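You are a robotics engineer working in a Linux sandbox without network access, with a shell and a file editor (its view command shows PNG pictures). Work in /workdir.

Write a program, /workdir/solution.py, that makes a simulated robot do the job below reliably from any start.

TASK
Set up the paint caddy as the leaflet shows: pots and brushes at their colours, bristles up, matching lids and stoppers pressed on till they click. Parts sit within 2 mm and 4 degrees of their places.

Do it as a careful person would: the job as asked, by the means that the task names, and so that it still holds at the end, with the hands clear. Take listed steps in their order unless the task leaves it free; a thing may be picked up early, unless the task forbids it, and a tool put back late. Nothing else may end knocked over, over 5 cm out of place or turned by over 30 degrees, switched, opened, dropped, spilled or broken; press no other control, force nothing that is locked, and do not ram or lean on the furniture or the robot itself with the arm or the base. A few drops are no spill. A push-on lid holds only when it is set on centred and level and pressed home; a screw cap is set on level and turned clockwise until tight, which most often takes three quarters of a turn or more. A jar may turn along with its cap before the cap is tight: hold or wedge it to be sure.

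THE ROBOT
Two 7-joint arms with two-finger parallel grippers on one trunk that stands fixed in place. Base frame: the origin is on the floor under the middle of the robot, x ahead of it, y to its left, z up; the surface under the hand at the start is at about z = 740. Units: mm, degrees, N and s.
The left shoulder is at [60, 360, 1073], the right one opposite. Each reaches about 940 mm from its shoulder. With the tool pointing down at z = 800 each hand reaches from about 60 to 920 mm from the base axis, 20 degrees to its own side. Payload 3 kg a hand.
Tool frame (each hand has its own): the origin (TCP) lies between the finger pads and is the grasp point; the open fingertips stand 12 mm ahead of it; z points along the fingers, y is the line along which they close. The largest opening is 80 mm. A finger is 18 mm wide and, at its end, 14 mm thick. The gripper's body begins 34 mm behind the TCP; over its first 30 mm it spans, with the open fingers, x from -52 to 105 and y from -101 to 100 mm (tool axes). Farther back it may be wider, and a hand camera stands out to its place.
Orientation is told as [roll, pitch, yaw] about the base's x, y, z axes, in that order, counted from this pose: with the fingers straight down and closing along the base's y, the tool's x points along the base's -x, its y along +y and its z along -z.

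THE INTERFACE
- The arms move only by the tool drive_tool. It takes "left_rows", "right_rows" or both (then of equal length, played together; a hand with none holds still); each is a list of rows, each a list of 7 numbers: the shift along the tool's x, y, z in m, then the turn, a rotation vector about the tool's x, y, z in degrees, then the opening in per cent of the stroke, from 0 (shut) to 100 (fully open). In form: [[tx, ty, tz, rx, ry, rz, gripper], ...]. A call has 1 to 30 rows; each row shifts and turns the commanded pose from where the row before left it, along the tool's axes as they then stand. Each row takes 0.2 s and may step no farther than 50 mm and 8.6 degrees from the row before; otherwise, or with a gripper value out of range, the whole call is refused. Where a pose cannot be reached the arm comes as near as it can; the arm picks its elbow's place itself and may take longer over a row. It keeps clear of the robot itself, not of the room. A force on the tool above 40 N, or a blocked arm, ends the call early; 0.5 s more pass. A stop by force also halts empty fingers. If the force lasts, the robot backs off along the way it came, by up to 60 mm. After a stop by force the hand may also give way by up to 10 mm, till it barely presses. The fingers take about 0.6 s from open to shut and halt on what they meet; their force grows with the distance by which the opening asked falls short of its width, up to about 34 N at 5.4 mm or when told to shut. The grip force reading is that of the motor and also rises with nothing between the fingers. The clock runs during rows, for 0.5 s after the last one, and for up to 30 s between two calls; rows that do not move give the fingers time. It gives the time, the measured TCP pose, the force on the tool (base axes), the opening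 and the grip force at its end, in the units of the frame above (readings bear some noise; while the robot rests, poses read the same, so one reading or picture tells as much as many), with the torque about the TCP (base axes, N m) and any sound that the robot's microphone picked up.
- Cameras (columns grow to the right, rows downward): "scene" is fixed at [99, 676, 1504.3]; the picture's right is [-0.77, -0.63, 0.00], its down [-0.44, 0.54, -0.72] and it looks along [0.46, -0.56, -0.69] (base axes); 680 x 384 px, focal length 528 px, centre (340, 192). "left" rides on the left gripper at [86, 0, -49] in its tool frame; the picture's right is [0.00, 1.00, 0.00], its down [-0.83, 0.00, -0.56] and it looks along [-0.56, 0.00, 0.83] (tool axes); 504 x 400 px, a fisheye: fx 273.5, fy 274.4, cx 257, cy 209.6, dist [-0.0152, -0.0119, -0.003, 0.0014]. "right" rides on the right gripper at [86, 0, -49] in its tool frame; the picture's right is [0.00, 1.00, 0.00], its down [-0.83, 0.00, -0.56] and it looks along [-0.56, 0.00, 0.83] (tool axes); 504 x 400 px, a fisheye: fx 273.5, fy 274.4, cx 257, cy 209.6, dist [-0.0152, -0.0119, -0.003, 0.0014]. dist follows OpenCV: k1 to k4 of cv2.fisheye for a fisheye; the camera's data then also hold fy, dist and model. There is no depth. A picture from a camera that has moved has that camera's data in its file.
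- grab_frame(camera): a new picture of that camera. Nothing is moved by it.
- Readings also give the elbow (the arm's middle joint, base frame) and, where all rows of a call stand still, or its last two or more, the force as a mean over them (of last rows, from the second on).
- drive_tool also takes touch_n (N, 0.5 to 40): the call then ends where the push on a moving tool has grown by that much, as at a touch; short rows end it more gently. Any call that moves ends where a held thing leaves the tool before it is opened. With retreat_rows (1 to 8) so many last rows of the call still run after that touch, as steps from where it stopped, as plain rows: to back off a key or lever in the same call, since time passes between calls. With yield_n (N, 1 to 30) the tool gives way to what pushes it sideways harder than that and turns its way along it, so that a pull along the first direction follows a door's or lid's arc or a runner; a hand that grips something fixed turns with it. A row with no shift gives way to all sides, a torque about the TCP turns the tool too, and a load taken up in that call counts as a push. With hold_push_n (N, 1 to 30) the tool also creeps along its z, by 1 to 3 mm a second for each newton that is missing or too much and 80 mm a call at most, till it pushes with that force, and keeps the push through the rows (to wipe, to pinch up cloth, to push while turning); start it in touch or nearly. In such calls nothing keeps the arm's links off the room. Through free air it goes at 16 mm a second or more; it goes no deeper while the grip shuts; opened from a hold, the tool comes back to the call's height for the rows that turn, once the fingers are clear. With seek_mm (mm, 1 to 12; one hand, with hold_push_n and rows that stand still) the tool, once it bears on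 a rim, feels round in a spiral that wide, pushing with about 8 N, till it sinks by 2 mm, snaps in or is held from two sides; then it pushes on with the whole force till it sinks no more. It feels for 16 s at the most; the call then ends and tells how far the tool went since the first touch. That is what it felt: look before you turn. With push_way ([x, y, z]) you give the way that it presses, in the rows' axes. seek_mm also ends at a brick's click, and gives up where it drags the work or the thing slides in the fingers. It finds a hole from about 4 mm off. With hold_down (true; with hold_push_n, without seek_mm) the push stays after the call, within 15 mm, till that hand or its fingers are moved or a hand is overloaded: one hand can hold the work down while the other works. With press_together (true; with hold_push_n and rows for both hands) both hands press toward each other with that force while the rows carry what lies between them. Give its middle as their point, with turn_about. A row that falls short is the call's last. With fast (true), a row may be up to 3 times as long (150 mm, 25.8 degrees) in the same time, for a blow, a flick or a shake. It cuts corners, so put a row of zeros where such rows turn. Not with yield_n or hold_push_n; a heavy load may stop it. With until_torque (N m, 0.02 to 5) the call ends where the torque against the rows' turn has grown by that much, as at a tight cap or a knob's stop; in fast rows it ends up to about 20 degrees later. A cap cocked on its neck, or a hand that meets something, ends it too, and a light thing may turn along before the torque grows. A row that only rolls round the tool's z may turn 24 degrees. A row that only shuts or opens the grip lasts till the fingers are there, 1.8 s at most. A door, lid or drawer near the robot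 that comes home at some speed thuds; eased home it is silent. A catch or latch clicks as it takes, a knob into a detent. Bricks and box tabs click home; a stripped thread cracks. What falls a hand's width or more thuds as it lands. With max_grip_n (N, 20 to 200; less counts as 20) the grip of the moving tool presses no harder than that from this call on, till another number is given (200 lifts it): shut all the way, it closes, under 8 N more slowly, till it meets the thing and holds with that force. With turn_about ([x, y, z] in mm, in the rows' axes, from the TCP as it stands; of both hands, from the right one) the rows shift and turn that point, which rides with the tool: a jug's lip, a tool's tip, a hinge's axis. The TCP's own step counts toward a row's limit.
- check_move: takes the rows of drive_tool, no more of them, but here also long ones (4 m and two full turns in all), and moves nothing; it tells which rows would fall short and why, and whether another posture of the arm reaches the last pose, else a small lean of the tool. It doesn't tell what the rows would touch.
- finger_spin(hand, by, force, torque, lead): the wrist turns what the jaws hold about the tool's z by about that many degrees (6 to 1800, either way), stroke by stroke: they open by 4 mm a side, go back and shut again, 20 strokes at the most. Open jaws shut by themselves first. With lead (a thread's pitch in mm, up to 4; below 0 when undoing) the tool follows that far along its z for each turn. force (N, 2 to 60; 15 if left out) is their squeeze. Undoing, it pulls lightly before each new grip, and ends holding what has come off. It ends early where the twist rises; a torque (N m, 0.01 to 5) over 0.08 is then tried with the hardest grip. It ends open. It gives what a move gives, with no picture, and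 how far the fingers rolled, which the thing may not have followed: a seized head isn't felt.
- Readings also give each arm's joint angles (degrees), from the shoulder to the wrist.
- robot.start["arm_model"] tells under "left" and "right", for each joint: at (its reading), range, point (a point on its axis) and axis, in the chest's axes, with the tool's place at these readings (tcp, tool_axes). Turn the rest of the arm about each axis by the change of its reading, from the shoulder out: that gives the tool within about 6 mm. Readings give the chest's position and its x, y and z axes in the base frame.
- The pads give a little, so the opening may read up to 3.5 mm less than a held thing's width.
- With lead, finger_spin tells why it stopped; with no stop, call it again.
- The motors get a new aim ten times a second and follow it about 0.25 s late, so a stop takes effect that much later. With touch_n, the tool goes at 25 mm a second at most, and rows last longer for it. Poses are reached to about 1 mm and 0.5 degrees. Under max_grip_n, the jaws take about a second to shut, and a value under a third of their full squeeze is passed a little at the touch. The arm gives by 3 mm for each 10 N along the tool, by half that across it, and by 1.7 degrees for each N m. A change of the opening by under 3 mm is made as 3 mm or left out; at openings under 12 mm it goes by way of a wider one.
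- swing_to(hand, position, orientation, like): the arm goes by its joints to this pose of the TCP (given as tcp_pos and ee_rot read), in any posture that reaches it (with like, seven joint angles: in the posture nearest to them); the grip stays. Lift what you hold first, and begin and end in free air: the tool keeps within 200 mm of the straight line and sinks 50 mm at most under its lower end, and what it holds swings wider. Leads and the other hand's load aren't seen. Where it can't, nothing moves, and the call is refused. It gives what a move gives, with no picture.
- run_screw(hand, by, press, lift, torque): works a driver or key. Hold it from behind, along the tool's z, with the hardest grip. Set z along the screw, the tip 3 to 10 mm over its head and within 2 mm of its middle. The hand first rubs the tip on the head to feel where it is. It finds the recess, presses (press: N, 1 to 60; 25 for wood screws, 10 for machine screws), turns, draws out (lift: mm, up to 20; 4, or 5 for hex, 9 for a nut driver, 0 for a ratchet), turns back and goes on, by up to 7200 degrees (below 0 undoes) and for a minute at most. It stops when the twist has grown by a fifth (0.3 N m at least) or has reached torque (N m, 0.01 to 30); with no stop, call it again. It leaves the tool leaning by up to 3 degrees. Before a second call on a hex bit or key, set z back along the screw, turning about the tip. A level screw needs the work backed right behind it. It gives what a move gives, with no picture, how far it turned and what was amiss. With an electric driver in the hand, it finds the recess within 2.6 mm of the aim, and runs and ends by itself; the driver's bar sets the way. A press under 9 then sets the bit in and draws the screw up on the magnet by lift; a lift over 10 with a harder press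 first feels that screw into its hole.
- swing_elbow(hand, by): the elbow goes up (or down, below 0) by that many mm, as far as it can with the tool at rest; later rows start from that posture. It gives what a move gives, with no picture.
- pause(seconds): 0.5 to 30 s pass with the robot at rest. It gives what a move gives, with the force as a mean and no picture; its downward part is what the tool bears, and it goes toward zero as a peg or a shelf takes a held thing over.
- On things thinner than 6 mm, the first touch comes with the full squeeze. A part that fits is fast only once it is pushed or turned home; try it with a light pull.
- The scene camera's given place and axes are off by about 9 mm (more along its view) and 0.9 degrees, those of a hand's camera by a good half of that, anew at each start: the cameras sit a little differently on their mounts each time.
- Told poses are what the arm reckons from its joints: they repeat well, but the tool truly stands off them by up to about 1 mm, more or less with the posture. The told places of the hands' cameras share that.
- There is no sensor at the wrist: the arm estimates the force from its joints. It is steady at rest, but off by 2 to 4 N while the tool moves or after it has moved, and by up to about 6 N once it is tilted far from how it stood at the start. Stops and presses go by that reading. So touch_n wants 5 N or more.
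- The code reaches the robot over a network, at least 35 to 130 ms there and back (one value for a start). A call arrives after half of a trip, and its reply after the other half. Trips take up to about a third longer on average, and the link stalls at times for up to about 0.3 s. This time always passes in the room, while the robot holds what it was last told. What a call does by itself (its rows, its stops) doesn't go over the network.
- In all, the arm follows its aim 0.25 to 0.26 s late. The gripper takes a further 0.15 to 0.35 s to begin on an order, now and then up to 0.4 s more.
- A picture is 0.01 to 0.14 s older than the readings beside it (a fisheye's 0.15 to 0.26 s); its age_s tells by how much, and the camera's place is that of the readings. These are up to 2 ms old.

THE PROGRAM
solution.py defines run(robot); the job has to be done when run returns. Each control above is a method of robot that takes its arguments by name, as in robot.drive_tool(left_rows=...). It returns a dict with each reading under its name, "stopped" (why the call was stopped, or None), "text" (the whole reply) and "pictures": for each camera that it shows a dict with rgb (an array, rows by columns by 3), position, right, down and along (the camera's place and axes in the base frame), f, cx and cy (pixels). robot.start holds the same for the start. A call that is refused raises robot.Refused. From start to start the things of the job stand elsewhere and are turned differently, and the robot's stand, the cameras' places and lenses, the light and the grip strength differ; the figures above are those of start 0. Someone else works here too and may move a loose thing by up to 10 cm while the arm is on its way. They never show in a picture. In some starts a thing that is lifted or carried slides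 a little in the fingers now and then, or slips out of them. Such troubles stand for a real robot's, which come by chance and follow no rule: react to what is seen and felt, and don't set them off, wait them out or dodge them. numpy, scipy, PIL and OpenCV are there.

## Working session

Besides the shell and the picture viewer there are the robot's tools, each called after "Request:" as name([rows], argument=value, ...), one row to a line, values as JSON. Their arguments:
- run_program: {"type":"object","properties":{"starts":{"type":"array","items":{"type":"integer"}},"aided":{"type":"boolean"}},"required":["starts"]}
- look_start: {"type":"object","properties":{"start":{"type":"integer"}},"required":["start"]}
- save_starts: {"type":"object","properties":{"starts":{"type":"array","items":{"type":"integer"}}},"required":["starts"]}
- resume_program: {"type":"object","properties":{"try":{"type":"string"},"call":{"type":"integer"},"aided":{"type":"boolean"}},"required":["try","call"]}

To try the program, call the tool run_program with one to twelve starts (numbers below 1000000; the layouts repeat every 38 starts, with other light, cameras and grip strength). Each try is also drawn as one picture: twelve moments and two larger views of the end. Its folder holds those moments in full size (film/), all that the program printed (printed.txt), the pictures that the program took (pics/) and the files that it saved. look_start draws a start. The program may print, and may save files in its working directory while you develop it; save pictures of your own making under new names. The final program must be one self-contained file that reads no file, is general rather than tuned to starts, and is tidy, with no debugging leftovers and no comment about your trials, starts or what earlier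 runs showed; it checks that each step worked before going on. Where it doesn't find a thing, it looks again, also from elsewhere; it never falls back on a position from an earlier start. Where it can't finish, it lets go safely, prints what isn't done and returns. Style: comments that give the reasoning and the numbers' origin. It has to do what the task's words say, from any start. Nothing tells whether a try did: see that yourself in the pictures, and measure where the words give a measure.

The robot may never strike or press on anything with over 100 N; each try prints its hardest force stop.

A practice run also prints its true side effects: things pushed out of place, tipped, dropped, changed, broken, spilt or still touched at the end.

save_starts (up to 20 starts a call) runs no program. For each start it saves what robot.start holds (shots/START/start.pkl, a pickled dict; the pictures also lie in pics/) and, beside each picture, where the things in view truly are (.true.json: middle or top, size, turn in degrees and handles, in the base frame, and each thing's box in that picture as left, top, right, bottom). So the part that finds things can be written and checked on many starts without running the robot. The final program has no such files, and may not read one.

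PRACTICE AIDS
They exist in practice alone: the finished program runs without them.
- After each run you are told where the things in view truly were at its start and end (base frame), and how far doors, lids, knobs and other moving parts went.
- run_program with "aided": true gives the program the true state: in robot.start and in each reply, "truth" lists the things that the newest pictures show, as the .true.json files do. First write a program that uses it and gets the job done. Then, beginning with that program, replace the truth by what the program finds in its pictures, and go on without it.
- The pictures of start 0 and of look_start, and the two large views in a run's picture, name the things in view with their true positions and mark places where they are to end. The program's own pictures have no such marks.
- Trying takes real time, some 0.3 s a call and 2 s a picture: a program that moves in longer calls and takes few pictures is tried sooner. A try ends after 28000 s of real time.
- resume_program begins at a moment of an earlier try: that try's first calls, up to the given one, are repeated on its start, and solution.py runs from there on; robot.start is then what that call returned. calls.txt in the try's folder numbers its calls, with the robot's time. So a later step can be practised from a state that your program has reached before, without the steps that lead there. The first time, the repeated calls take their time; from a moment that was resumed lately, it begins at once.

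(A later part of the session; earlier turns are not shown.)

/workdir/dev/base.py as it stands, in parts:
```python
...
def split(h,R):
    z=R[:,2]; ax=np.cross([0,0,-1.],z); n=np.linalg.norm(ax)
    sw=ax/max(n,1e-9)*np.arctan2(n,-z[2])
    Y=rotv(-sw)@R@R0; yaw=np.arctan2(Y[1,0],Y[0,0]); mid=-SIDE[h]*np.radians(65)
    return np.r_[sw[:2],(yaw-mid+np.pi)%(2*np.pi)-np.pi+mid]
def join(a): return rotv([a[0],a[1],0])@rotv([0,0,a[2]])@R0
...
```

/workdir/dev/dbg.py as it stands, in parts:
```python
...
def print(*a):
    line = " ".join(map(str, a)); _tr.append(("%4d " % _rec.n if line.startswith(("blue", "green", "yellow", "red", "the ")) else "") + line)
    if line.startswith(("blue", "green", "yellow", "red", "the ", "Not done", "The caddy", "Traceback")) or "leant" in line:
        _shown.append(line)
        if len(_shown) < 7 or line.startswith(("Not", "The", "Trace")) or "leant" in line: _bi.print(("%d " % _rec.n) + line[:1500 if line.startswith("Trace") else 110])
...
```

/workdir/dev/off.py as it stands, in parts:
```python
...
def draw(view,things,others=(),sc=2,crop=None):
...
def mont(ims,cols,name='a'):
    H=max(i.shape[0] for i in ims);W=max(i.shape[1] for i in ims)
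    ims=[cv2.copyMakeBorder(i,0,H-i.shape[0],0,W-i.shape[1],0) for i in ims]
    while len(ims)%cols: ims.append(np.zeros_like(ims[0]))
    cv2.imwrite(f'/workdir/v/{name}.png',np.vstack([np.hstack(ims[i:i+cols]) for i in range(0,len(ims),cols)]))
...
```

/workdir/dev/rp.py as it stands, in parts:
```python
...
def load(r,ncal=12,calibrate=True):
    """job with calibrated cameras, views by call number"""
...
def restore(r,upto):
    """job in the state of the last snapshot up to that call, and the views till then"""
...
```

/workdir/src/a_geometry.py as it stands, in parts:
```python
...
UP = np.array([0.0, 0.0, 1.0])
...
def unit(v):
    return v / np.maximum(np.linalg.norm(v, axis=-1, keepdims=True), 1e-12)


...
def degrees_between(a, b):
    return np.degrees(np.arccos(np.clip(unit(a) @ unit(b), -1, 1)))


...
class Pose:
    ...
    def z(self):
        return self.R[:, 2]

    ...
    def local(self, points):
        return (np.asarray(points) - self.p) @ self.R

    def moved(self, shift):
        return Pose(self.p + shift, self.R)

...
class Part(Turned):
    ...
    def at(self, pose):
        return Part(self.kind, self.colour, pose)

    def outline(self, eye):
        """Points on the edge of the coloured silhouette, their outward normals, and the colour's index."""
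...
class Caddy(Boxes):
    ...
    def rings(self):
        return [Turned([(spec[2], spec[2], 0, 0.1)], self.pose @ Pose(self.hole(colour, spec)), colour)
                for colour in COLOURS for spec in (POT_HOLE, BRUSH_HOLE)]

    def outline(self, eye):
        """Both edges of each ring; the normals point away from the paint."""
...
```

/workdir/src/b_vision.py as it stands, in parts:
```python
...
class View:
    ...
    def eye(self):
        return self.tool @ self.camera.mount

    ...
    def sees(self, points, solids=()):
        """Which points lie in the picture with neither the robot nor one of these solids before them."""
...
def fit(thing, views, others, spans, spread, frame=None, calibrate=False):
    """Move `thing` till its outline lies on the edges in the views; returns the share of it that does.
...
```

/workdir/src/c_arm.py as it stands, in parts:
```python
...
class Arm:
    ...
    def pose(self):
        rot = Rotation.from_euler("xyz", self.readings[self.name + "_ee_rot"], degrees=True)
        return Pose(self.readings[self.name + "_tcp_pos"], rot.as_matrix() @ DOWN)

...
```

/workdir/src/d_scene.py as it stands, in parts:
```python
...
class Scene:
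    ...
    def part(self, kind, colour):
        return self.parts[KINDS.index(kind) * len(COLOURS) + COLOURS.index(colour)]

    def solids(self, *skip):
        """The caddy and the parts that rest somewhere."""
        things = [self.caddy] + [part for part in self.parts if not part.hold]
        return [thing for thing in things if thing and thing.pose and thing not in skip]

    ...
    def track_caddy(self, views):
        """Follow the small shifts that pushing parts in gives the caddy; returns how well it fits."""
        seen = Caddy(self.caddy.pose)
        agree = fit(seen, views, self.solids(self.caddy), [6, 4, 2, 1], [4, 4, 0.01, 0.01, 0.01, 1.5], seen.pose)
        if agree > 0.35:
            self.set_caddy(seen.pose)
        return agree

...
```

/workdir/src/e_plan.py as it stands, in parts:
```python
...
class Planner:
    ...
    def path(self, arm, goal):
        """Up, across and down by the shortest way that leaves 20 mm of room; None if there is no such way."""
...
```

```bash
cd /workdir; ls runs/019_start35; grep -E "caddy|press|seek|again|PLAN|leant" runs/019_start35/trace.txt | cut -c1-110 | sed -n 1,75p | awk '{printf "%s\n",$0}' | grep -B2 -A2 -E "seek|again|leant|47[0-6]\." | head -50; cd dev; cat > t23.py <<'E'
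import pickle,glob,os,sys,numpy as np
for d in sorted(glob.glob('/workdir/runs/'+sys.argv[1]+'*')):
    log=pickle.load(open(d+'/log.pk','rb'))
    T=[r['truth'] for n,k,r in log if not isinstance(r,str) and r.get('truth')][-1]
    if d.endswith('32'): print(T[0],T[2])
    print(os.path.basename(d),[(t['name'].split()[-1][:3],t['tilt']) for t in T if t['name'].split()[-1] in('caddy','brush') or t['tilt']!=T[0]['tilt']])
E
python t23.py 019
```

```text
bare.png
calls.txt
film
film.png
log.pk
pics
printed.txt
snaps.pk
solution.py
trace.txt
  55    78s PLAN blue pot [490.7 460.3 771.1] left insert phi 15 lean/yaw [-1.  5.  8.] cpu 0.4
  71   109s   caddy [478.1 137.1 775.2] agree 0.86
   seek [-1.4  1.7 -0.5] False [ 0.1 -1.9  9.8]
  81   139s   caddy [469.4 133.5 774.9] agree 0.88
  81   139s PLAN green pot [695.  480.2 774. ] left insert phi 0 lean/yaw [  0.   0. -82.] cpu 0.5
--
 134   216s   caddy [469.8 134.  775. ] agree 1.00
 134   216s PLAN red pot [655.  377.1 774.5] left insert phi 0 lean/yaw [  -0.    0. -162.] cpu 0.4
 150   239s   caddy [470.  133.8 775. ] agree 1.00
 158   250s   caddy [470.  133.7 775. ] agree 1.00
 158   250s PLAN blue lid [654.7 -67.  753.1] right insert phi 0 lean/yaw [-0. -0. -8.] cpu 0.8
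 176   283s   caddy [469.1 133.9 774.9] agree 0.89
--
 186   298s PLAN green lid [519.9 -79.8 753.2] right insert phi 0 lean/yaw [-0.  0. 35.] cpu 0.8
 202   324s   caddy [469.4 134.3 774.9] agree 0.94
   again 1.3246976018719163 False [-1.  -1.8  2.1]
   press [ 0.9  0.6 -3. ] True [-1.3 -1.8  2.5]
 213   339s   caddy [469.6 134.2 775. ] agree 0.96
--
 239   377s   caddy [469.7 134.8 775. ] agree 0.98
 239   377s PLAN red lid [ 527.3 -205.8  750.5] left insert phi -15 lean/yaw [-10.  -2. -97.] cpu 0.8
 257   409s   caddy [470.2 134.4 775. ] agree 1.00
   press [ 2.  -0.3 -0.9] True [2.1 0.9 3.6]
 267   423s   caddy [470.6 134.6 775. ] agree 0.99
 267   423s PLAN blue stopper [744.7 364.9 757.8] left insert phi 0 lean/yaw [-0. -0. -3.] cpu 0.3
 286   459s   caddy [469.7 134.4 775. ] agree 1.00
--
 311   495s PLAN green stopper [745.1 299.9 757.7] left insert phi 0 lean/yaw [ -0.  -0. -14.] cpu 0.4
 319   508s PLAN green stopper [703.3 347.5 758.2] left insert phi 0 lean/yaw [ -6.   1. -97.] cpu 0.4
 335   531s   caddy [470.2 134.8 775. ] agree 0.93
 343   542s   caddy [470.1 134.9 775. ] agree 0.97
 343   542s PLAN yellow stopper [768.   23.2 757.9] left insert phi 0 lean/yaw [  0.   0. -25.] cpu 0.4
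 367   586s   caddy [470.  134.3 775. ] agree 0.96
 375   596s   caddy [470.  134.2 775. ] agree 1.00
 375   596s PLAN red stopper [801.9 -54.8 757.5] right insert phi -15 lean/yaw [  6. -14.  22.] cpu 0.3
 394   629s   caddy [470.  134.5 775. ] agree 1.00
   press [ 3.5  0.9 -2.9] True [-0.6 -1.1  5.4]
 404   644s   caddy [470.2 134.3 775. ] agree 0.99
 404   644s PLAN blue brush [735.7 223.8 765. ] left pass phi -90 lean/yaw [-0. -0. -0.] cpu 1.1
 444   708s   caddy [470.1 134.5 775. ] agree 0.83
 452   720s   caddy [469.6 134.2 775. ] agree 0.92
 452   720s PLAN green brush [739.2 131.9 765.3] left pass phi -90 lean/yaw [-0. -0. -0.] cpu 1.1
 493   786s   caddy [470.3 134.6 775. ] agree 0.84
 501   797s   caddy [469.8 134.2 775. ] agree 0.92
 501   797s PLAN yellow brush [739.6  86.  765.1] left pass phi -90 lean/yaw [ 0.  0. -0.] cpu 1.1
 542   860s   caddy [470.1 134.3 775. ] agree 0.83
 550   871s   caddy [469.9 134.4 775. ] agree 0.93
 550   871s PLAN red brush [739.7 178.  765.3] left pass phi -90 lean/yaw [ 0. -1.  0.] cpu 1.1
 591   937s   caddy [470.3 134.2 775. ] agree 0.87
 599   948s   caddy [470.4 134.2 775. ] agree 0.99
019_start14 [('cad', 0), ('bru', 0), ('bru', 0), ('bru', 0), ('bru', 0)]
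019_start29 [('cad', 2), ('bru', 2), ('bru', 2), ('bru', 2), ('bru', 3)]
019_start30 [('cad', 0), ('bru', 0), ('bru', 0), ('bru', 0), ('bru', 0)]
019_start31 [('cad', 0), ('bru', 0), ('bru', 0), ('bru', 0), ('bru', 0)]
{'name': 'paint caddy', 'centre': [540.0, 87.0, 760.0], 'size': [310.0, 120.0, 30.0], 'yaw': -5.0, 'tilt': 2, 'foot_top_z': [740.0, 780.0]} {'name': 'chubby brush', 'centre': [428.0, 139.0, 817.0], 'size': [13.0, 13.0, 143.0], 'yaw': -90.0, 'tilt': 2, 'foot_top_z': [745.0, 889.0]}
019_start32 [('cad', 2), ('bru', 2), ('bru', 2), ('bru', 5), ('bru', 2)]
019_start33 [('cad', 0), ('bru', 0), ('bru', 0), ('bru', 0), ('bru', 0)]
019_start34 [('cad', 2), ('bru', 4), ('bru', 5), ('bru', 4), ('bru', 2)]
019_start35 [('cad', 2), ('bru', 2), ('bru', 2), ('bru', 2), ('bru', 2)]
019_start36 [('cad', 0), ('bru', 0), ('bru', 0), ('bru', 0), ('bru', 0)]
019_start37 [('cad', 0), ('bru', 0), ('bru', 0), ('bru', 0), ('bru', 0)]
```

```bash
cd /workdir/dev; cat > t23.py <<'E'
import pickle,glob,os,sys,numpy as np
for d in sorted(glob.glob('/workdir/runs/01[789]*')):
    log=pickle.load(open(d+'/log.pk','rb'))
    T=[(i,n,r['truth']) for i,(n,k,r) in enumerate(log) if not isinstance(r,str) and r.get('truth')]
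    cad=[t for t in T[-1][2] if t['name']=='paint caddy'][0]
    if not cad['tilt']: continue
    print(os.path.basename(d),cad['centre'],cad['yaw'],cad['tilt'])
    for b in [t for t in T[-1][2] if t['name']=='chubby brush' and t['tilt']<20]:
        h=[];last=None
        for i,n,tr in T:
            for t in tr:
                if t['name']=='chubby brush' and np.linalg.norm(np.subtract(t['centre'],b['centre']))<9 and (t['tilt'],t['centre'])!=last:
                    last=(t['tilt'],t['centre']); h.append('%d%s:%d%s'%(i,n[0],t['tilt'],np.subtract(t['centre'],b['centre']).astype(int).tolist()))
        print('    ',' '.join(h[:7]))
E
python t23.py; sed -n 2,12p ../runs/019_start35/trace.txt | cut -c1-200
```

```text
017_start16 [470.0, 154.0, 760.0] 1.0 2
     447d:2[0, 0, 0] 591d:2[0, 0, 1] 592d:2[0, 0, 0]
     496d:2[-1, 1, 0] 497d:2[0, 0, 0] 498d:2[0, 1, 0] 544d:2[0, 0, 0] 591d:1[0, 0, 0] 592d:2[0, 0, 0]
     544d:2[3, 0, 0] 591d:2[4, 0, 0] 592d:5[0, 0, 0]
     591d:2[0, 0, -1] 592d:2[0, 0, 0]
017_start17 [581.0, 187.0, 760.0] -170.0 2
     634d:2[1, 0, -1] 635d:2[0, 0, 0]
     512d:1[1, 1, 0] 513d:2[0, 0, 0] 634d:0[2, 0, 1] 635d:2[0, 0, 0]
     463d:2[0, 0, 0] 634d:1[2, 0, 2] 635d:2[0, 0, 0]
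017_start18 [542.0, 131.0, 760.0] -168.0 2
     569d:2[1, 0, -3] 570d:3[-1, 0, 0] 571d:2[0, 0, 0]
     521d:2[0, 0, 0] 522d:3[-1, 0, 0] 523d:2[-1, 0, 0] 545d:2[0, 0, 0] 569d:0[2, 0, -1] 570d:3[-2, 0, 0] 571d:2[0, 0, 0]
     473d:1[3, 0, 0] 474d:3[1, 0, 0] 475d:3[2, 0, 0] 521d:2[2, 0, 0] 522d:3[1, 1, 0] 523d:3[2, 0, 0] 546g:2[3, 0, 0]
     424d:2[0, 0, 0] 425d:2[0, -1, 0] 473d:2[0, 0, 0] 569d:0[2, 0, 4] 570d:2[0, 0, 0]
018_start17 [582.0, 187.0, 760.0] -170.0 2
     636d:2[1, 1, -2] 637d:2[0, 0, 0]
     586d:2[3, 1, 0] 587d:4[0, 1, 0] 588d:3[1, 1, 0] 636d:0[5, 1, 0] 637d:4[0, 0, 0]
     500d:2[0, -1, 0] 502d:2[-1, -1, 0] 636d:1[1, -1, 1] 637d:3[-2, -1, 0] 638d:2[0, 0, 0]
     451d:2[3, 1, 0] 452d:3[1, 0, 0] 500d:2[3, 0, 0] 501d:2[2, 0, 0] 502d:2[3, 0, 0] 586d:2[2, 0, 0] 587d:2[3, 0, 0]
018_start22 [489.0, 209.0, 760.0] -58.0 2
     442d:2[0, 0, 0] 443d:5[-2, -1, 0] 540d:2[0, 0, 0] 541d:4[-2, 0, 0] 588d:0[3, -1, 1] 589d:2[0, 0, 0]
     491d:3[0, 0, 0] 492d:4[-2, 0, 0] 541d:4[-2, 1, 0] 588d:0[3, 0, 0] 589d:2[0, 0, 0]
     540d:2[0, 1, 0] 588d:1[2, 1, -1] 589d:2[0, 0, 0]
     588d:2[1, 0, -2] 589d:4[-1, 0, 0] 590d:3[0, 0, 0]
018_start25 [534.0, 2.0, 760.0] 134.0 2
     567d:1[0, 0, 0] 568d:2[-1, 0, 0] 569d:2[0, 0, 0]
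     522d:2[2, -1, 0] 524d:2[1, -1, 0] 567d:3[-1, 0, 0] 568d:3[0, 0, 0]
     474d:2[0, 0, 0] 475d:2[-1, 0, 0] 476d:2[0, 0, 0]
     428d:2[0, -1, 0] 429d:4[-2, -1, 0] 567d:2[-1, 0, 0] 568d:2[0, 0, 0]
018_start26 [492.0, 85.0, 760.0] -39.0 2
     432d:2[2, 0, 0] 531d:4[0, 1, 0] 577d:1[5, 0, 2] 578d:4[0, 0, 0]
     481d:1[1, -1, 0] 482d:2[1, -1, 0] 483d:3[-1, -1, 0] 530d:3[0, 0, 0] 531d:4[-2, -1, 0] 577d:1[3, 0, 0] 578d:3[-1, 0, 0]
     530d:2[2, 1, 0] 531d:4[-1, 1, 0] 577d:0[4, 1, -1] 578d:3[1, 1, 0] 579d:3[0, 0, 0]
     577d:2[3, 0, -3] 578d:4[0, 0, 0]
018_start29 [520.0, 49.0, 760.0] 38.0 2
     453d:2[0, 0, 0] 454d:3[-2, 0, 0] 455d:2[0, 0, 0]
     542d:1[0, 0, 0] 543d:2[-1, -1, 0] 544d:2[0, 0, 0]
     590d:2[1, -1, 0] 591d:2[0, 0, 0]
019_start29 [519.0, 49.0, 760.0] 38.0 2
     462d:1[0, 0, 0] 463d:2[0, 1, 0] 464d:2[-1, 0, 0] 507d:2[0, 0, 0]
     507d:2[-1, 0, 0] 508d:3[-2, 0, 0] 509d:2[0, 0, 0]
     553d:1[1, 0, 0] 554d:2[-1, 0, 0] 555d:2[0, 0, 0]
     601d:2[1, 1, 0] 602d:3[0, 0, 0]
019_start32 [540.0, 87.0, 760.0] -5.0 2
     434d:1[2, 1, 0] 435d:4[-2, 1, 0] 436d:3[-1, 1, 0] 483d:2[1, 0, 0] 581d:0[3, 0, 3] 582d:3[-1, 0, 0] 583d:2[0, 0, 0]
     483d:1[0, 1, 0] 484d:3[-1, 1, 0] 485d:2[-1, 0, 0] 533d:2[0, 1, 0] 581d:0[2, 1, 1] 582d:3[-1, 0, 0] 583d:2[0, 0, 0]
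     533d:2[3, 0, 0] 534d:2[2, 0, 0] 535d:2[3, 0, 0] 581d:1[4, 0, 0] 582d:5[0, 0, 0]
     581d:2[0, 0, -2] 582d:3[-1, 0, 0] 583d:2[0, 0, 0]
019_start34 [492.0, 111.0, 760.0] 12.0 2
     424d:2[2, 0, 0] 425d:4[-1, 0, 0] 568d:2[3, 0, 4] 569d:4[0, 0, 0]
     473d:2[3, 1, 0] 474d:4[1, 0, 0] 475d:3[1, 0, 0] 521d:2[3, 0, 0] 522d:3[2, 0, 0] 523d:2[3, 0, 0] 568d:0[6, 0, 2]
     521d:2[3, 1, 0] 522d:3[1, 0, 0] 523d:3[2, 0, 0] 568d:0[5, 0, -1] 569d:4[0, 0, 0]
     568d:2[1, -1, -2] 569d:3[-1, 1, 0] 570d:2[0, 0, 0]
019_start35 [471.0, 134.0, 760.0] 131.0 2
     596d:1[1, 0, 0] 597d:4[-2, 0, 0] 598d:2[0, 0, 0]
     547d:2[0, 0, 0] 548d:2[-1, 0, 0] 549d:2[0, 0, 0]
     498d:2[0, 1, 0] 499d:2[0, 0, 0]
     449d:2[-1, 1, 0] 450d:4[-2, 0, 0] 498d:2[0, 0, 0]
     blue pot [490.7 460.3 771.1] [-0.17, -0.02, 0.99] err [ 0.7  1.3 -0.9] tilt 10/9
  55    78s PLAN blue pot [490.7 460.3 771.1] left insert phi 15 lean/yaw [-1.  5.  8.] cpu 0.4
  67   104s   grip left 52.0 err [-0.  -0.8  0.5] tilt 9/9 hold [-13.4  -0.   49.4]
  71   109s   hold 1 [-15.9   0.2  49. ] axis [18.2 -0.3] agree 0.68 err [ 0.4  0.2 -0.4] tilt 5/2
  71   109s   caddy [478.1 137.1 775.2] agree 0.86
   touch [-0.2 -0.1 -0. ] 20.091826556005014 False
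   [77 drive_tool] the left tool went since the first touch: [-1.8, 2.2, -1.6]
   seek [-1.4  1.7 -0.5] False [ 0.1 -1.9  9.8]
  81   139s   caddy [469.4 133.5 774.9] agree 0.88
   seated blue pot True
  81   139s PLAN green pot [695.  480.2 774. ] left insert phi 0 lean/yaw [  0.   0. -82.] cpu 0.5
```

```bash
cd /workdir/dev; cat > t24.py <<'E'
from rp import *
for d in sorted(glob.glob('/workdir/runs/'+sys.argv[1]+'*')):
    r=os.path.basename(d); job,V,log=restore(r,10**6); s=job.scene
    vs=[V[k] for k in list(V)[-4:]]; a=s.track_caddy(vs); out=[]
    T=[t for v in vs for t in v.truth if t['name']=='chubby brush']
    for p in s.parts[12:]:
        if not p.home: continue
        seat=s.caddy.seat(p); q=p.at(seat)
        others=s.solids(p)+[ring for ring in s.caddy.rings() if ring.colour==p.colour]
        ag=fit(q,vs,others,[6,4,2,1],[2,2,2,2,2,.01])
        t=min(T,key=lambda t:np.linalg.norm(t['centre']-q.middle))
        d_=seat.local(q.middle)-seat.local(p.middle)
        out.append('%.2f lat %.1f z %4.1f ang %.1f (%d)'%(ag,np.hypot(*d_[:2]),d_[2],degrees_between(q.pose.z,seat.z),t['tilt']))
    print(r[4:].ljust(8),'%.1f'%degrees_between(s.caddy.pose.z,UP),' | '.join(out),flush=True)
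E
python t24.py 018 > /tmp/o1 2>&1 & python t24.py 019 > /tmp/o2 2>&1; wait; cat /tmp/o1 /tmp/o2
```

```text
start17  1.8 0.89 lat 3.1 z  0.0 ang 3.0 (4) | 1.00 lat 0.3 z -0.1 ang 0.6 (2) | 0.92 lat 1.4 z  0.6 ang 1.8 (4) | 0.96 lat 0.7 z  0.5 ang 0.4 (2)
start20  0.0 0.95 lat 0.2 z -0.6 ang 0.6 (0) | 0.88 lat 0.1 z -1.2 ang 0.6 (0) | 0.95 lat 0.2 z  2.1 ang 0.6 (0) | 0.99 lat 0.4 z -0.2 ang 0.2 (0)
start21  0.0 0.94 lat 0.3 z -0.8 ang 0.4 (0) | 0.84 lat 0.6 z -0.5 ang 0.1 (0) | 0.98 lat 0.7 z  1.6 ang 0.5 (0) | 0.99 lat 0.4 z -0.4 ang 0.3 (0)
start22  2.2 0.96 lat 0.7 z -0.5 ang 0.5 (3) | 0.92 lat 0.3 z -1.0 ang 0.8 (2) | 0.99 lat 0.2 z  0.1 ang 0.8 (2) | 0.96 lat 0.4 z  0.4 ang 0.3 (2)
start23  0.0 0.97 lat 0.4 z -0.7 ang 0.3 (0) | 0.95 lat 0.7 z -1.2 ang 0.0 (0) | 0.99 lat 0.6 z -0.1 ang 0.7 (0) | 0.99 lat 0.8 z -0.3 ang 0.3 (0)
start24  0.1 0.92 lat 0.8 z  0.2 ang 0.6 (0) | 0.55 lat 1.0 z -0.2 ang 0.5 (0) | 0.81 lat 1.1 z  0.6 ang 0.8 (0) | 0.85 lat 1.1 z -1.1 ang 0.7 (0)
start25  1.8 0.89 lat 1.5 z  0.3 ang 2.0 (2) | 0.83 lat 0.9 z -1.3 ang 1.1 (2) | 0.90 lat 1.0 z  1.7 ang 2.4 (3) | 0.95 lat 0.6 z -0.4 ang 1.0 (2)
start26  1.9 0.92 lat 1.0 z  0.9 ang 0.4 (4) | 0.92 lat 0.6 z -1.1 ang 0.9 (3) | 0.97 lat 1.1 z -0.3 ang 1.3 (2) | 0.96 lat 2.6 z -0.7 ang 2.3 (4)
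start28  0.1 0.84 lat 0.2 z -2.3 ang 0.9 (0) | 0.87 lat 0.3 z -1.6 ang 0.8 (0) | 0.78 lat 1.0 z  0.3 ang 1.2 (0) | 0.87 lat 0.6 z -2.5 ang 1.4 (0)
start29  1.6 0.99 lat 0.4 z -1.5 ang 0.8 (2) | 0.90 lat 0.2 z -0.6 ang 0.6 (2) | 0.88 lat 1.0 z -1.7 ang 1.2 (2)
start14  0.0 0.94 lat 0.1 z  0.6 ang 0.5 (0) | 0.88 lat 0.5 z  0.9 ang 0.6 (0) | 0.96 lat 0.4 z  1.0 ang 0.3 (0) | 0.98 lat 0.5 z  0.0 ang 0.2 (0)
start29  1.6 0.95 lat 1.5 z -1.1 ang 1.7 (3) | 0.96 lat 0.7 z -1.3 ang 0.2 (2) | 1.00 lat 0.0 z -0.1 ang 0.6 (2) | 0.82 lat 0.8 z -0.3 ang 0.9 (2)
start30  0.1 0.95 lat 0.5 z  0.6 ang 0.1 (0) | 0.87 lat 0.3 z  0.7 ang 0.5 (0) | 0.93 lat 0.3 z  1.6 ang 0.3 (0) | 0.99 lat 0.6 z  0.5 ang 0.3 (0)
start31  0.0 0.85 lat 1.2 z -1.0 ang 0.8 (0) | 0.75 lat 1.6 z -0.6 ang 1.2 (0) | 0.94 lat 0.6 z  0.4 ang 0.9 (0) | 0.98 lat 1.0 z -0.2 ang 0.4 (0)
start32  1.9 0.94 lat 0.3 z -0.4 ang 0.4 (2) | 0.93 lat 2.7 z -1.1 ang 2.9 (5) | 0.99 lat 0.4 z  0.3 ang 0.5 (2) | 0.98 lat 0.8 z -0.3 ang 0.9 (2)
start33  0.0 0.95 lat 0.8 z  0.9 ang 0.6 (0) | 0.92 lat 0.2 z  1.0 ang 0.2 (0) | 0.94 lat 0.4 z  0.2 ang 0.6 (0) | 0.98 lat 0.9 z -0.1 ang 0.2 (0)
start34  1.9 0.96 lat 0.3 z -1.4 ang 0.9 (2) | 0.92 lat 1.8 z -1.8 ang 2.8 (4) | 0.99 lat 2.8 z -0.2 ang 2.7 (5) | 0.99 lat 2.0 z -0.4 ang 1.3 (4)
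start35  1.9 0.97 lat 0.2 z  0.8 ang 0.7 (2) | 0.94 lat 0.7 z  0.5 ang 0.6 (2) | 0.96 lat 0.3 z  2.7 ang 0.1 (2) | 0.91 lat 0.3 z  0.6 ang 0.4 (2)
start36  0.1 0.95 lat 0.4 z  1.8 ang 0.9 (0) | 0.94 lat 0.5 z  1.1 ang 0.5 (0) | 0.93 lat 0.3 z  0.6 ang 0.4 (0) | 1.00 lat 0.3 z  0.1 ang 0.3 (0)
start37  0.0 0.91 lat 0.5 z  0.2 ang 1.1 (0) | 0.82 lat 0.2 z  0.3 ang 0.5 (0) | 0.93 lat 0.4 z  0.3 ang 0.9 (0) | 0.97 lat 0.6 z -0.6 ang 0.4 (0)
```

```bash
cd /workdir/dev; cat > t23.py <<'E'
import pickle,glob,os,sys,numpy as np
for r in sys.argv[1:]:
    log=pickle.load(open(f'/workdir/runs/{r}/log.pk','rb'))
    T=[(i,n,r.get('clock'),r['truth']) for i,(n,k,r) in enumerate(log) if not isinstance(r,str) and r.get('truth')]
    print(r)
    for i,n,c,tr in T[-22:]:
        print(i,n[:4],c,' '.join('%s:%d'%(t['centre'][:1],t['tilt']) for t in tr if t['name'] in('paint caddy','chubby brush')).replace('.0',''))
E
python t23.py 018_start26 019_start34 018_start25
```

```text
018_start26
574 driv 877.8 [492]:2 [426]:4 [485]:4 [544]:4 [603]:2
575 driv 878.8 [492]:2 [426]:4 [485]:4 [544]:4 [603]:2
576 driv 879.8 [492]:2 [426]:4 [485]:4 [544]:4 [603]:2
577 driv 883.2 [493]:0 [431]:1 [490]:1 [549]:0 [606]:2
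578 driv 884.1 [492]:2 [426]:4 [486]:3 [546]:3 [603]:4
579 driv 886.5 [492]:2 [426]:4 [487]:2 [545]:3 [603]:4
580 grab None [492]:2 [426]:4 [487]:2 [545]:3 [603]:4
581 chec None [492]:2 [426]:4 [487]:2 [545]:3 [603]:4
582 driv 889.2 [492]:2 [426]:4 [487]:2 [545]:3 [603]:4
583 grab None [492]:2 [426]:4 [487]:2 [545]:3 [603]:4
584 chec None [492]:2 [426]:4 [487]:2 [545]:3 [603]:4
585 driv 892.7 [492]:2 [426]:4 [487]:2 [545]:3 [603]:4
586 grab None [492]:2 [426]:4 [487]:2 [545]:3 [603]:4
587 chec None [492]:2 [426]:4 [487]:2 [545]:3 [603]:4
588 driv 895.4 [492]:2 [426]:4 [487]:2 [545]:3 [603]:4
589 grab None [492]:2 [426]:4 [487]:2 [545]:3 [603]:4
590 chec None [492]:2 [426]:4 [487]:2 [545]:3 [603]:4
591 driv 898.8 [492]:2 [426]:4 [487]:2 [545]:3 [603]:4
592 grab None [492]:2 [426]:4 [487]:2 [545]:3 [603]:4
593 chec None [492]:2 [426]:4 [487]:2 [545]:3 [603]:4
594 driv 906.6 [492]:2 [426]:4 [487]:2 [545]:3 [603]:4
595 swin 908.2 [492]:2 [426]:4 [487]:2 [545]:3 [603]:4
019_start34
564 driv 859.2 [492]:2 [367]:4 [444]:2 [518]:3 [590]:2
565 driv 860.4 [492]:2 [367]:4 [444]:2 [518]:3 [591]:2
566 driv 861.4 [492]:2 [367]:4 [444]:2 [518]:3 [591]:2
567 driv 862.4 [492]:2 [367]:4 [444]:2 [518]:3 [592]:2
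568 driv 865.3 [492]:0 [371]:2 [447]:0 [521]:0 [593]:2
569 driv 866.7 [492]:2 [368]:4 [441]:5 [516]:4 [591]:3
570 driv 869.1 [492]:2 [368]:4 [441]:5 [516]:4 [592]:2
571 grab None [492]:2 [368]:4 [441]:5 [516]:4 [592]:2
572 chec None [492]:2 [368]:4 [441]:5 [516]:4 [592]:2
573 driv 871.8 [492]:2 [368]:4 [441]:5 [516]:4 [592]:2
574 grab None [492]:2 [368]:4 [441]:5 [516]:4 [592]:2
575 chec None [492]:2 [368]:4 [441]:5 [516]:4 [592]:2
576 driv 875.3 [492]:2 [368]:4 [441]:5 [516]:4 [592]:2
577 grab None [492]:2 [368]:4 [441]:5 [516]:4 [592]:2
578 chec None [492]:2 [368]:4 [441]:5 [516]:4 [592]:2
579 driv 877.8 [492]:2 [368]:4 [441]:5 [516]:4 [592]:2
580 grab None [492]:2 [368]:4 [441]:5 [516]:4 [592]:2
581 chec None [492]:2 [368]:4 [441]:5 [516]:4 [592]:2
582 driv 881.2 [492]:2 [368]:4 [441]:5 [516]:4 [592]:2
583 grab None [492]:2 [368]:4 [441]:5 [516]:4 [592]:2
584 chec None [492]:2 [368]:4 [441]:5 [516]:4 [592]:2
585 driv 889.5 [492]:2 [368]:4 [441]:5 [516]:4 [592]:2
018_start25
563 driv 881.5 [535]:2 [580]:1 [529]:2 [476]:2 [421]:4
564 driv 882.5 [535]:2 [581]:1 [529]:2 [476]:2 [421]:4
565 driv 883.5 [535]:2 [581]:1 [529]:2 [476]:2 [421]:4
566 driv 884.3 [535]:2 [581]:1 [529]:2 [476]:2 [421]:4
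567 driv 887.7 [534]:2 [582]:1 [527]:3 [476]:2 [422]:2
568 driv 888.9 [534]:2 [581]:2 [528]:3 [476]:2 [423]:2
569 driv 891.3 [534]:2 [582]:2 [528]:3 [476]:2 [423]:2
570 grab None [534]:2 [582]:2 [528]:3 [476]:2 [423]:2
571 chec None [534]:2 [582]:2 [528]:3 [476]:2 [423]:2
572 driv 896.5 [534]:2 [582]:2 [528]:3 [476]:2 [423]:2
573 grab None [534]:2 [582]:2 [528]:3 [476]:2 [423]:2
574 chec None [534]:2 [582]:2 [528]:3 [476]:2 [423]:2
575 driv 899.3 [534]:2 [582]:2 [528]:3 [476]:2 [423]:2
576 grab None [534]:2 [582]:2 [528]:3 [476]:2 [423]:2
577 chec None [534]:2 [582]:2 [528]:3 [476]:2 [423]:2
578 driv 901.9 [534]:2 [582]:2 [528]:3 [476]:2 [423]:2
579 grab None [534]:2 [582]:2 [528]:3 [476]:2 [423]:2
580 chec None [534]:2 [582]:2 [528]:3 [476]:2 [423]:2
581 driv 904.7 [534]:2 [582]:2 [528]:3 [476]:2 [423]:2
582 grab None [534]:2 [582]:2 [528]:3 [476]:2 [423]:2
583 chec None [534]:2 [582]:2 [528]:3 [476]:2 [423]:2
584 driv 912.2 [534]:2 [582]:2 [528]:3 [476]:2 [423]:2
```

```bash
cd /workdir/dev; cat > t24.py <<'E'
from rp import *
for r in sys.argv[1:]:
    job,V,log=restore(r,10**6); s=job.scene
    vs=[V[k] for k in list(V)[-4:]]; a=s.track_caddy(vs); out=[]
    T=[t for v in vs for t in v.truth if t['name']=='chubby brush']
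    down=unit(s.caddy.pose.z*(1,1,0))
    for p in s.parts[12:]:
        if not p.home: continue
        seat=s.caddy.seat(p); q=p.at(seat)
        others=s.solids(p)+[ring for ring in s.caddy.rings() if ring.colour==p.colour]
        ag=fit(q,vs,others,[6,4,2,1],[.5,.5,1,3,3,.01],seat.moved(15*seat.z))
        t=min(T,key=lambda t:np.linalg.norm(t['centre']-q.middle))
        d_=(q.middle-p.middle)*(1,1,0); n=[int(v.sees(q.outline(v.eye.p)[0],others).sum()>30) if len(q.outline(v.eye.p)[0]) else 0 for v in vs]
        out.append('%s %.1f/%4.1f %.1f (%d %4.1f)'%(''.join(map(str,n)),np.hypot(*d_[:2]),d_@down,degrees_between(q.pose.z,seat.z),t['tilt'],(t['centre']-p.middle)@down))
    print(r[4:].ljust(8),'%.1f'%degrees_between(s.caddy.pose.z,UP),' | '.join(out),[int(np.degrees(np.arctan2(*v.eye.z[1::-1]))) for v in vs],flush=True)
E
python t24.py 018_start{17,22,25,26,24,28} 017_start16 > /tmp/o1 2>&1 & python t24.py 019_start{29,32,34,35,31,37} 017_start18 > /tmp/o2 2>&1; wait; cat /tmp/o1 /tmp/o2
```

```text
start17  1.8 1110 3.3/ 3.3 3.4 (4  3.7) | 1110 0.4/-0.4 0.5 (2  0.5) | 1111 1.1/ 1.0 0.9 (4  3.4) | 1111 0.7/-0.6 0.6 (2  1.2) [29, 90, 90, 30]
start22  2.2 1110 0.7/ 0.5 0.6 (3  0.6) | 1111 0.2/ 0.2 0.3 (2 -0.3) | 1111 0.1/ 0.1 0.3 (2 -0.3) | 1111 0.3/-0.1 0.2 (2 -0.2) [0, 59, 60, 119]
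start25  1.8 1111 1.7/ 1.7 2.0 (2 -0.3) | 1111 0.7/ 0.7 0.8 (2 -0.2) | 1111 1.4/ 1.4 1.3 (3  0.9) | 1011 0.2/ 0.2 0.1 (2  0.0) [119, 149, 149, 119]
start26  1.9 1110 1.0/ 1.0 1.0 (4  2.8) | 1111 0.6/ 0.6 0.7 (3  1.6) | 1111 1.1/ 0.4 1.2 (2  0.3) | 1110 2.5/ 2.5 2.4 (4  2.1) [0, 60, 89, 149]
start24  0.1 1101 0.8/-0.4 0.7 (0 -1.6) | 1101 1.0/ 0.2 0.8 (0 -1.1) | 1111 1.0/-0.2 0.7 (0 -1.5) | 1011 0.9/-0.9 0.8 (0 -1.4) [-29, -89, -89, -29]
start28  0.1 1111 0.1/ 0.1 0.4 (0  0.0) | 1111 0.1/ 0.1 0.1 (0  0.6) | 0111 0.7/-0.7 0.8 (0  0.7) | 0111 0.4/ 0.2 0.7 (0  0.5) [-120, -60, -60, 0]
start16  1.7 1111 0.3/ 0.0 0.3 (2 -0.1) | 1111 3.0/ 3.0 3.0 (5  2.9) | 1111 0.3/ 0.3 0.3 (2 -0.1) | 1111 0.4/ 0.1 0.5 (2 -0.0) [150, 90, 90, 149]
start29  1.6 1111 1.5/ 1.5 1.6 (3  0.6) | 1111 0.6/ 0.2 0.6 (2 -0.4) | 1111 0.1/ 0.1 0.3 (2 -1.4) | 1111 1.0/ 0.8 1.1 (2 -1.4) [149, 90, 120, 179]
start32  1.9 1111 0.3/ 0.0 0.4 (2 -0.0) | 1111 2.8/ 2.8 2.9 (5  2.4) | 1111 0.4/ 0.4 0.5 (2 -0.2) | 1111 0.7/ 0.6 0.7 (2  0.1) [120, 60, 89, 150]
start34  1.9 1111 0.3/ 0.2 0.6 (2  0.4) | 1111 2.1/ 2.0 2.3 (4  2.2) | 1111 2.8/ 2.7 2.8 (5  2.9) | 1111 1.9/ 1.7 1.8 (4  1.7) [150, 90, 90, 150]
start35  1.9 0111 0.2/ 0.1 0.4 (2 -0.6) | 0111 0.4/ 0.4 0.2 (2  0.2) | 0111 0.3/ 0.2 0.2 (2  0.0) | 1111 0.2/-0.1 0.2 (2 -0.2) [119, 149, 149, 89]
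start31  0.0 1101 0.9/-0.0 0.8 (0 -0.1) | 1101 1.1/ 1.0 1.0 (0  0.3) | 1111 0.3/ 0.2 0.1 (0 -0.2) | 1111 0.7/ 0.6 0.2 (0  0.1) [-179, 150, 91, 30]
start37  0.0 1101 0.2/ 0.1 0.2 (0  0.6) | 1101 0.2/ 0.1 0.3 (0  0.8) | 1111 0.2/-0.1 0.3 (0  0.4) | 1111 0.4/ 0.1 0.2 (0 -0.8) [59, 118, 119, 59]
start18  1.9 1110 0.1/ 0.1 0.2 (2 -0.0) | 1110 2.9/ 2.9 3.1 (5  2.3) | 1111 0.4/-0.2 0.4 (2 -0.2) | 1111 0.3/ 0.2 0.2 (2  0.1) [0, 90, 89, 29]
```

```bash
cd /workdir/dev; cat > t25.py <<'E'
from rp import *
ims=[]
for r,c in (('018_start17','yellow'),('018_start26','blue')):
    job,V,log=restore(r,10**6); s=job.scene
    vs=[V[k] for k in list(V)[-4:]]; a=s.track_caddy(vs); p=s.part('brush',c)
    seat=s.caddy.seat(p); q=p.at(seat)
    others=s.solids(p)+[ring for ring in s.caddy.rings() if ring.colour==p.colour]
    ag=fit(q,vs,others,[6,4,2,1],[.5,.5,1,3,3,.01],seat.moved(15*seat.z))
    print(q.middle,p.middle,q.pose.z,[t for t in vs[-1].truth if t['name']=='chubby brush' and np.linalg.norm(t['centre']-q.middle)<9],[v.hand for v in vs],a)
    ims+=[draw(v,[q],others,4,400) for v in vs]
mont(ims,4)
E
python t25.py
```

```text
[624.41 153.33 821.75] [625.37 152.8  821.69] [-0.05  0.    1.  ] [{'name': 'chubby brush', 'centre': [622.0, 151.0, 822.0], 'size': [13.0, 13.0, 143.0], 'yaw': 4.0, 'tilt': 4, 'foot_top_z': [750.0, 894.0]}] ['right', 'right', 'right', 'right'] 0.9719626168224299
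[604.76  46.78 824.62] [605.76  46.81 824.46] [-0.05 -0.    1.  ] [{'name': 'chubby brush', 'centre': [603.0, 46.0, 825.0], 'size': [13.0, 13.0, 143.0], 'yaw': -179.0, 'tilt': 4, 'foot_top_z': [753.0, 897.0]}] ['right', 'right', 'right', 'right'] 0.9488636363636364
```

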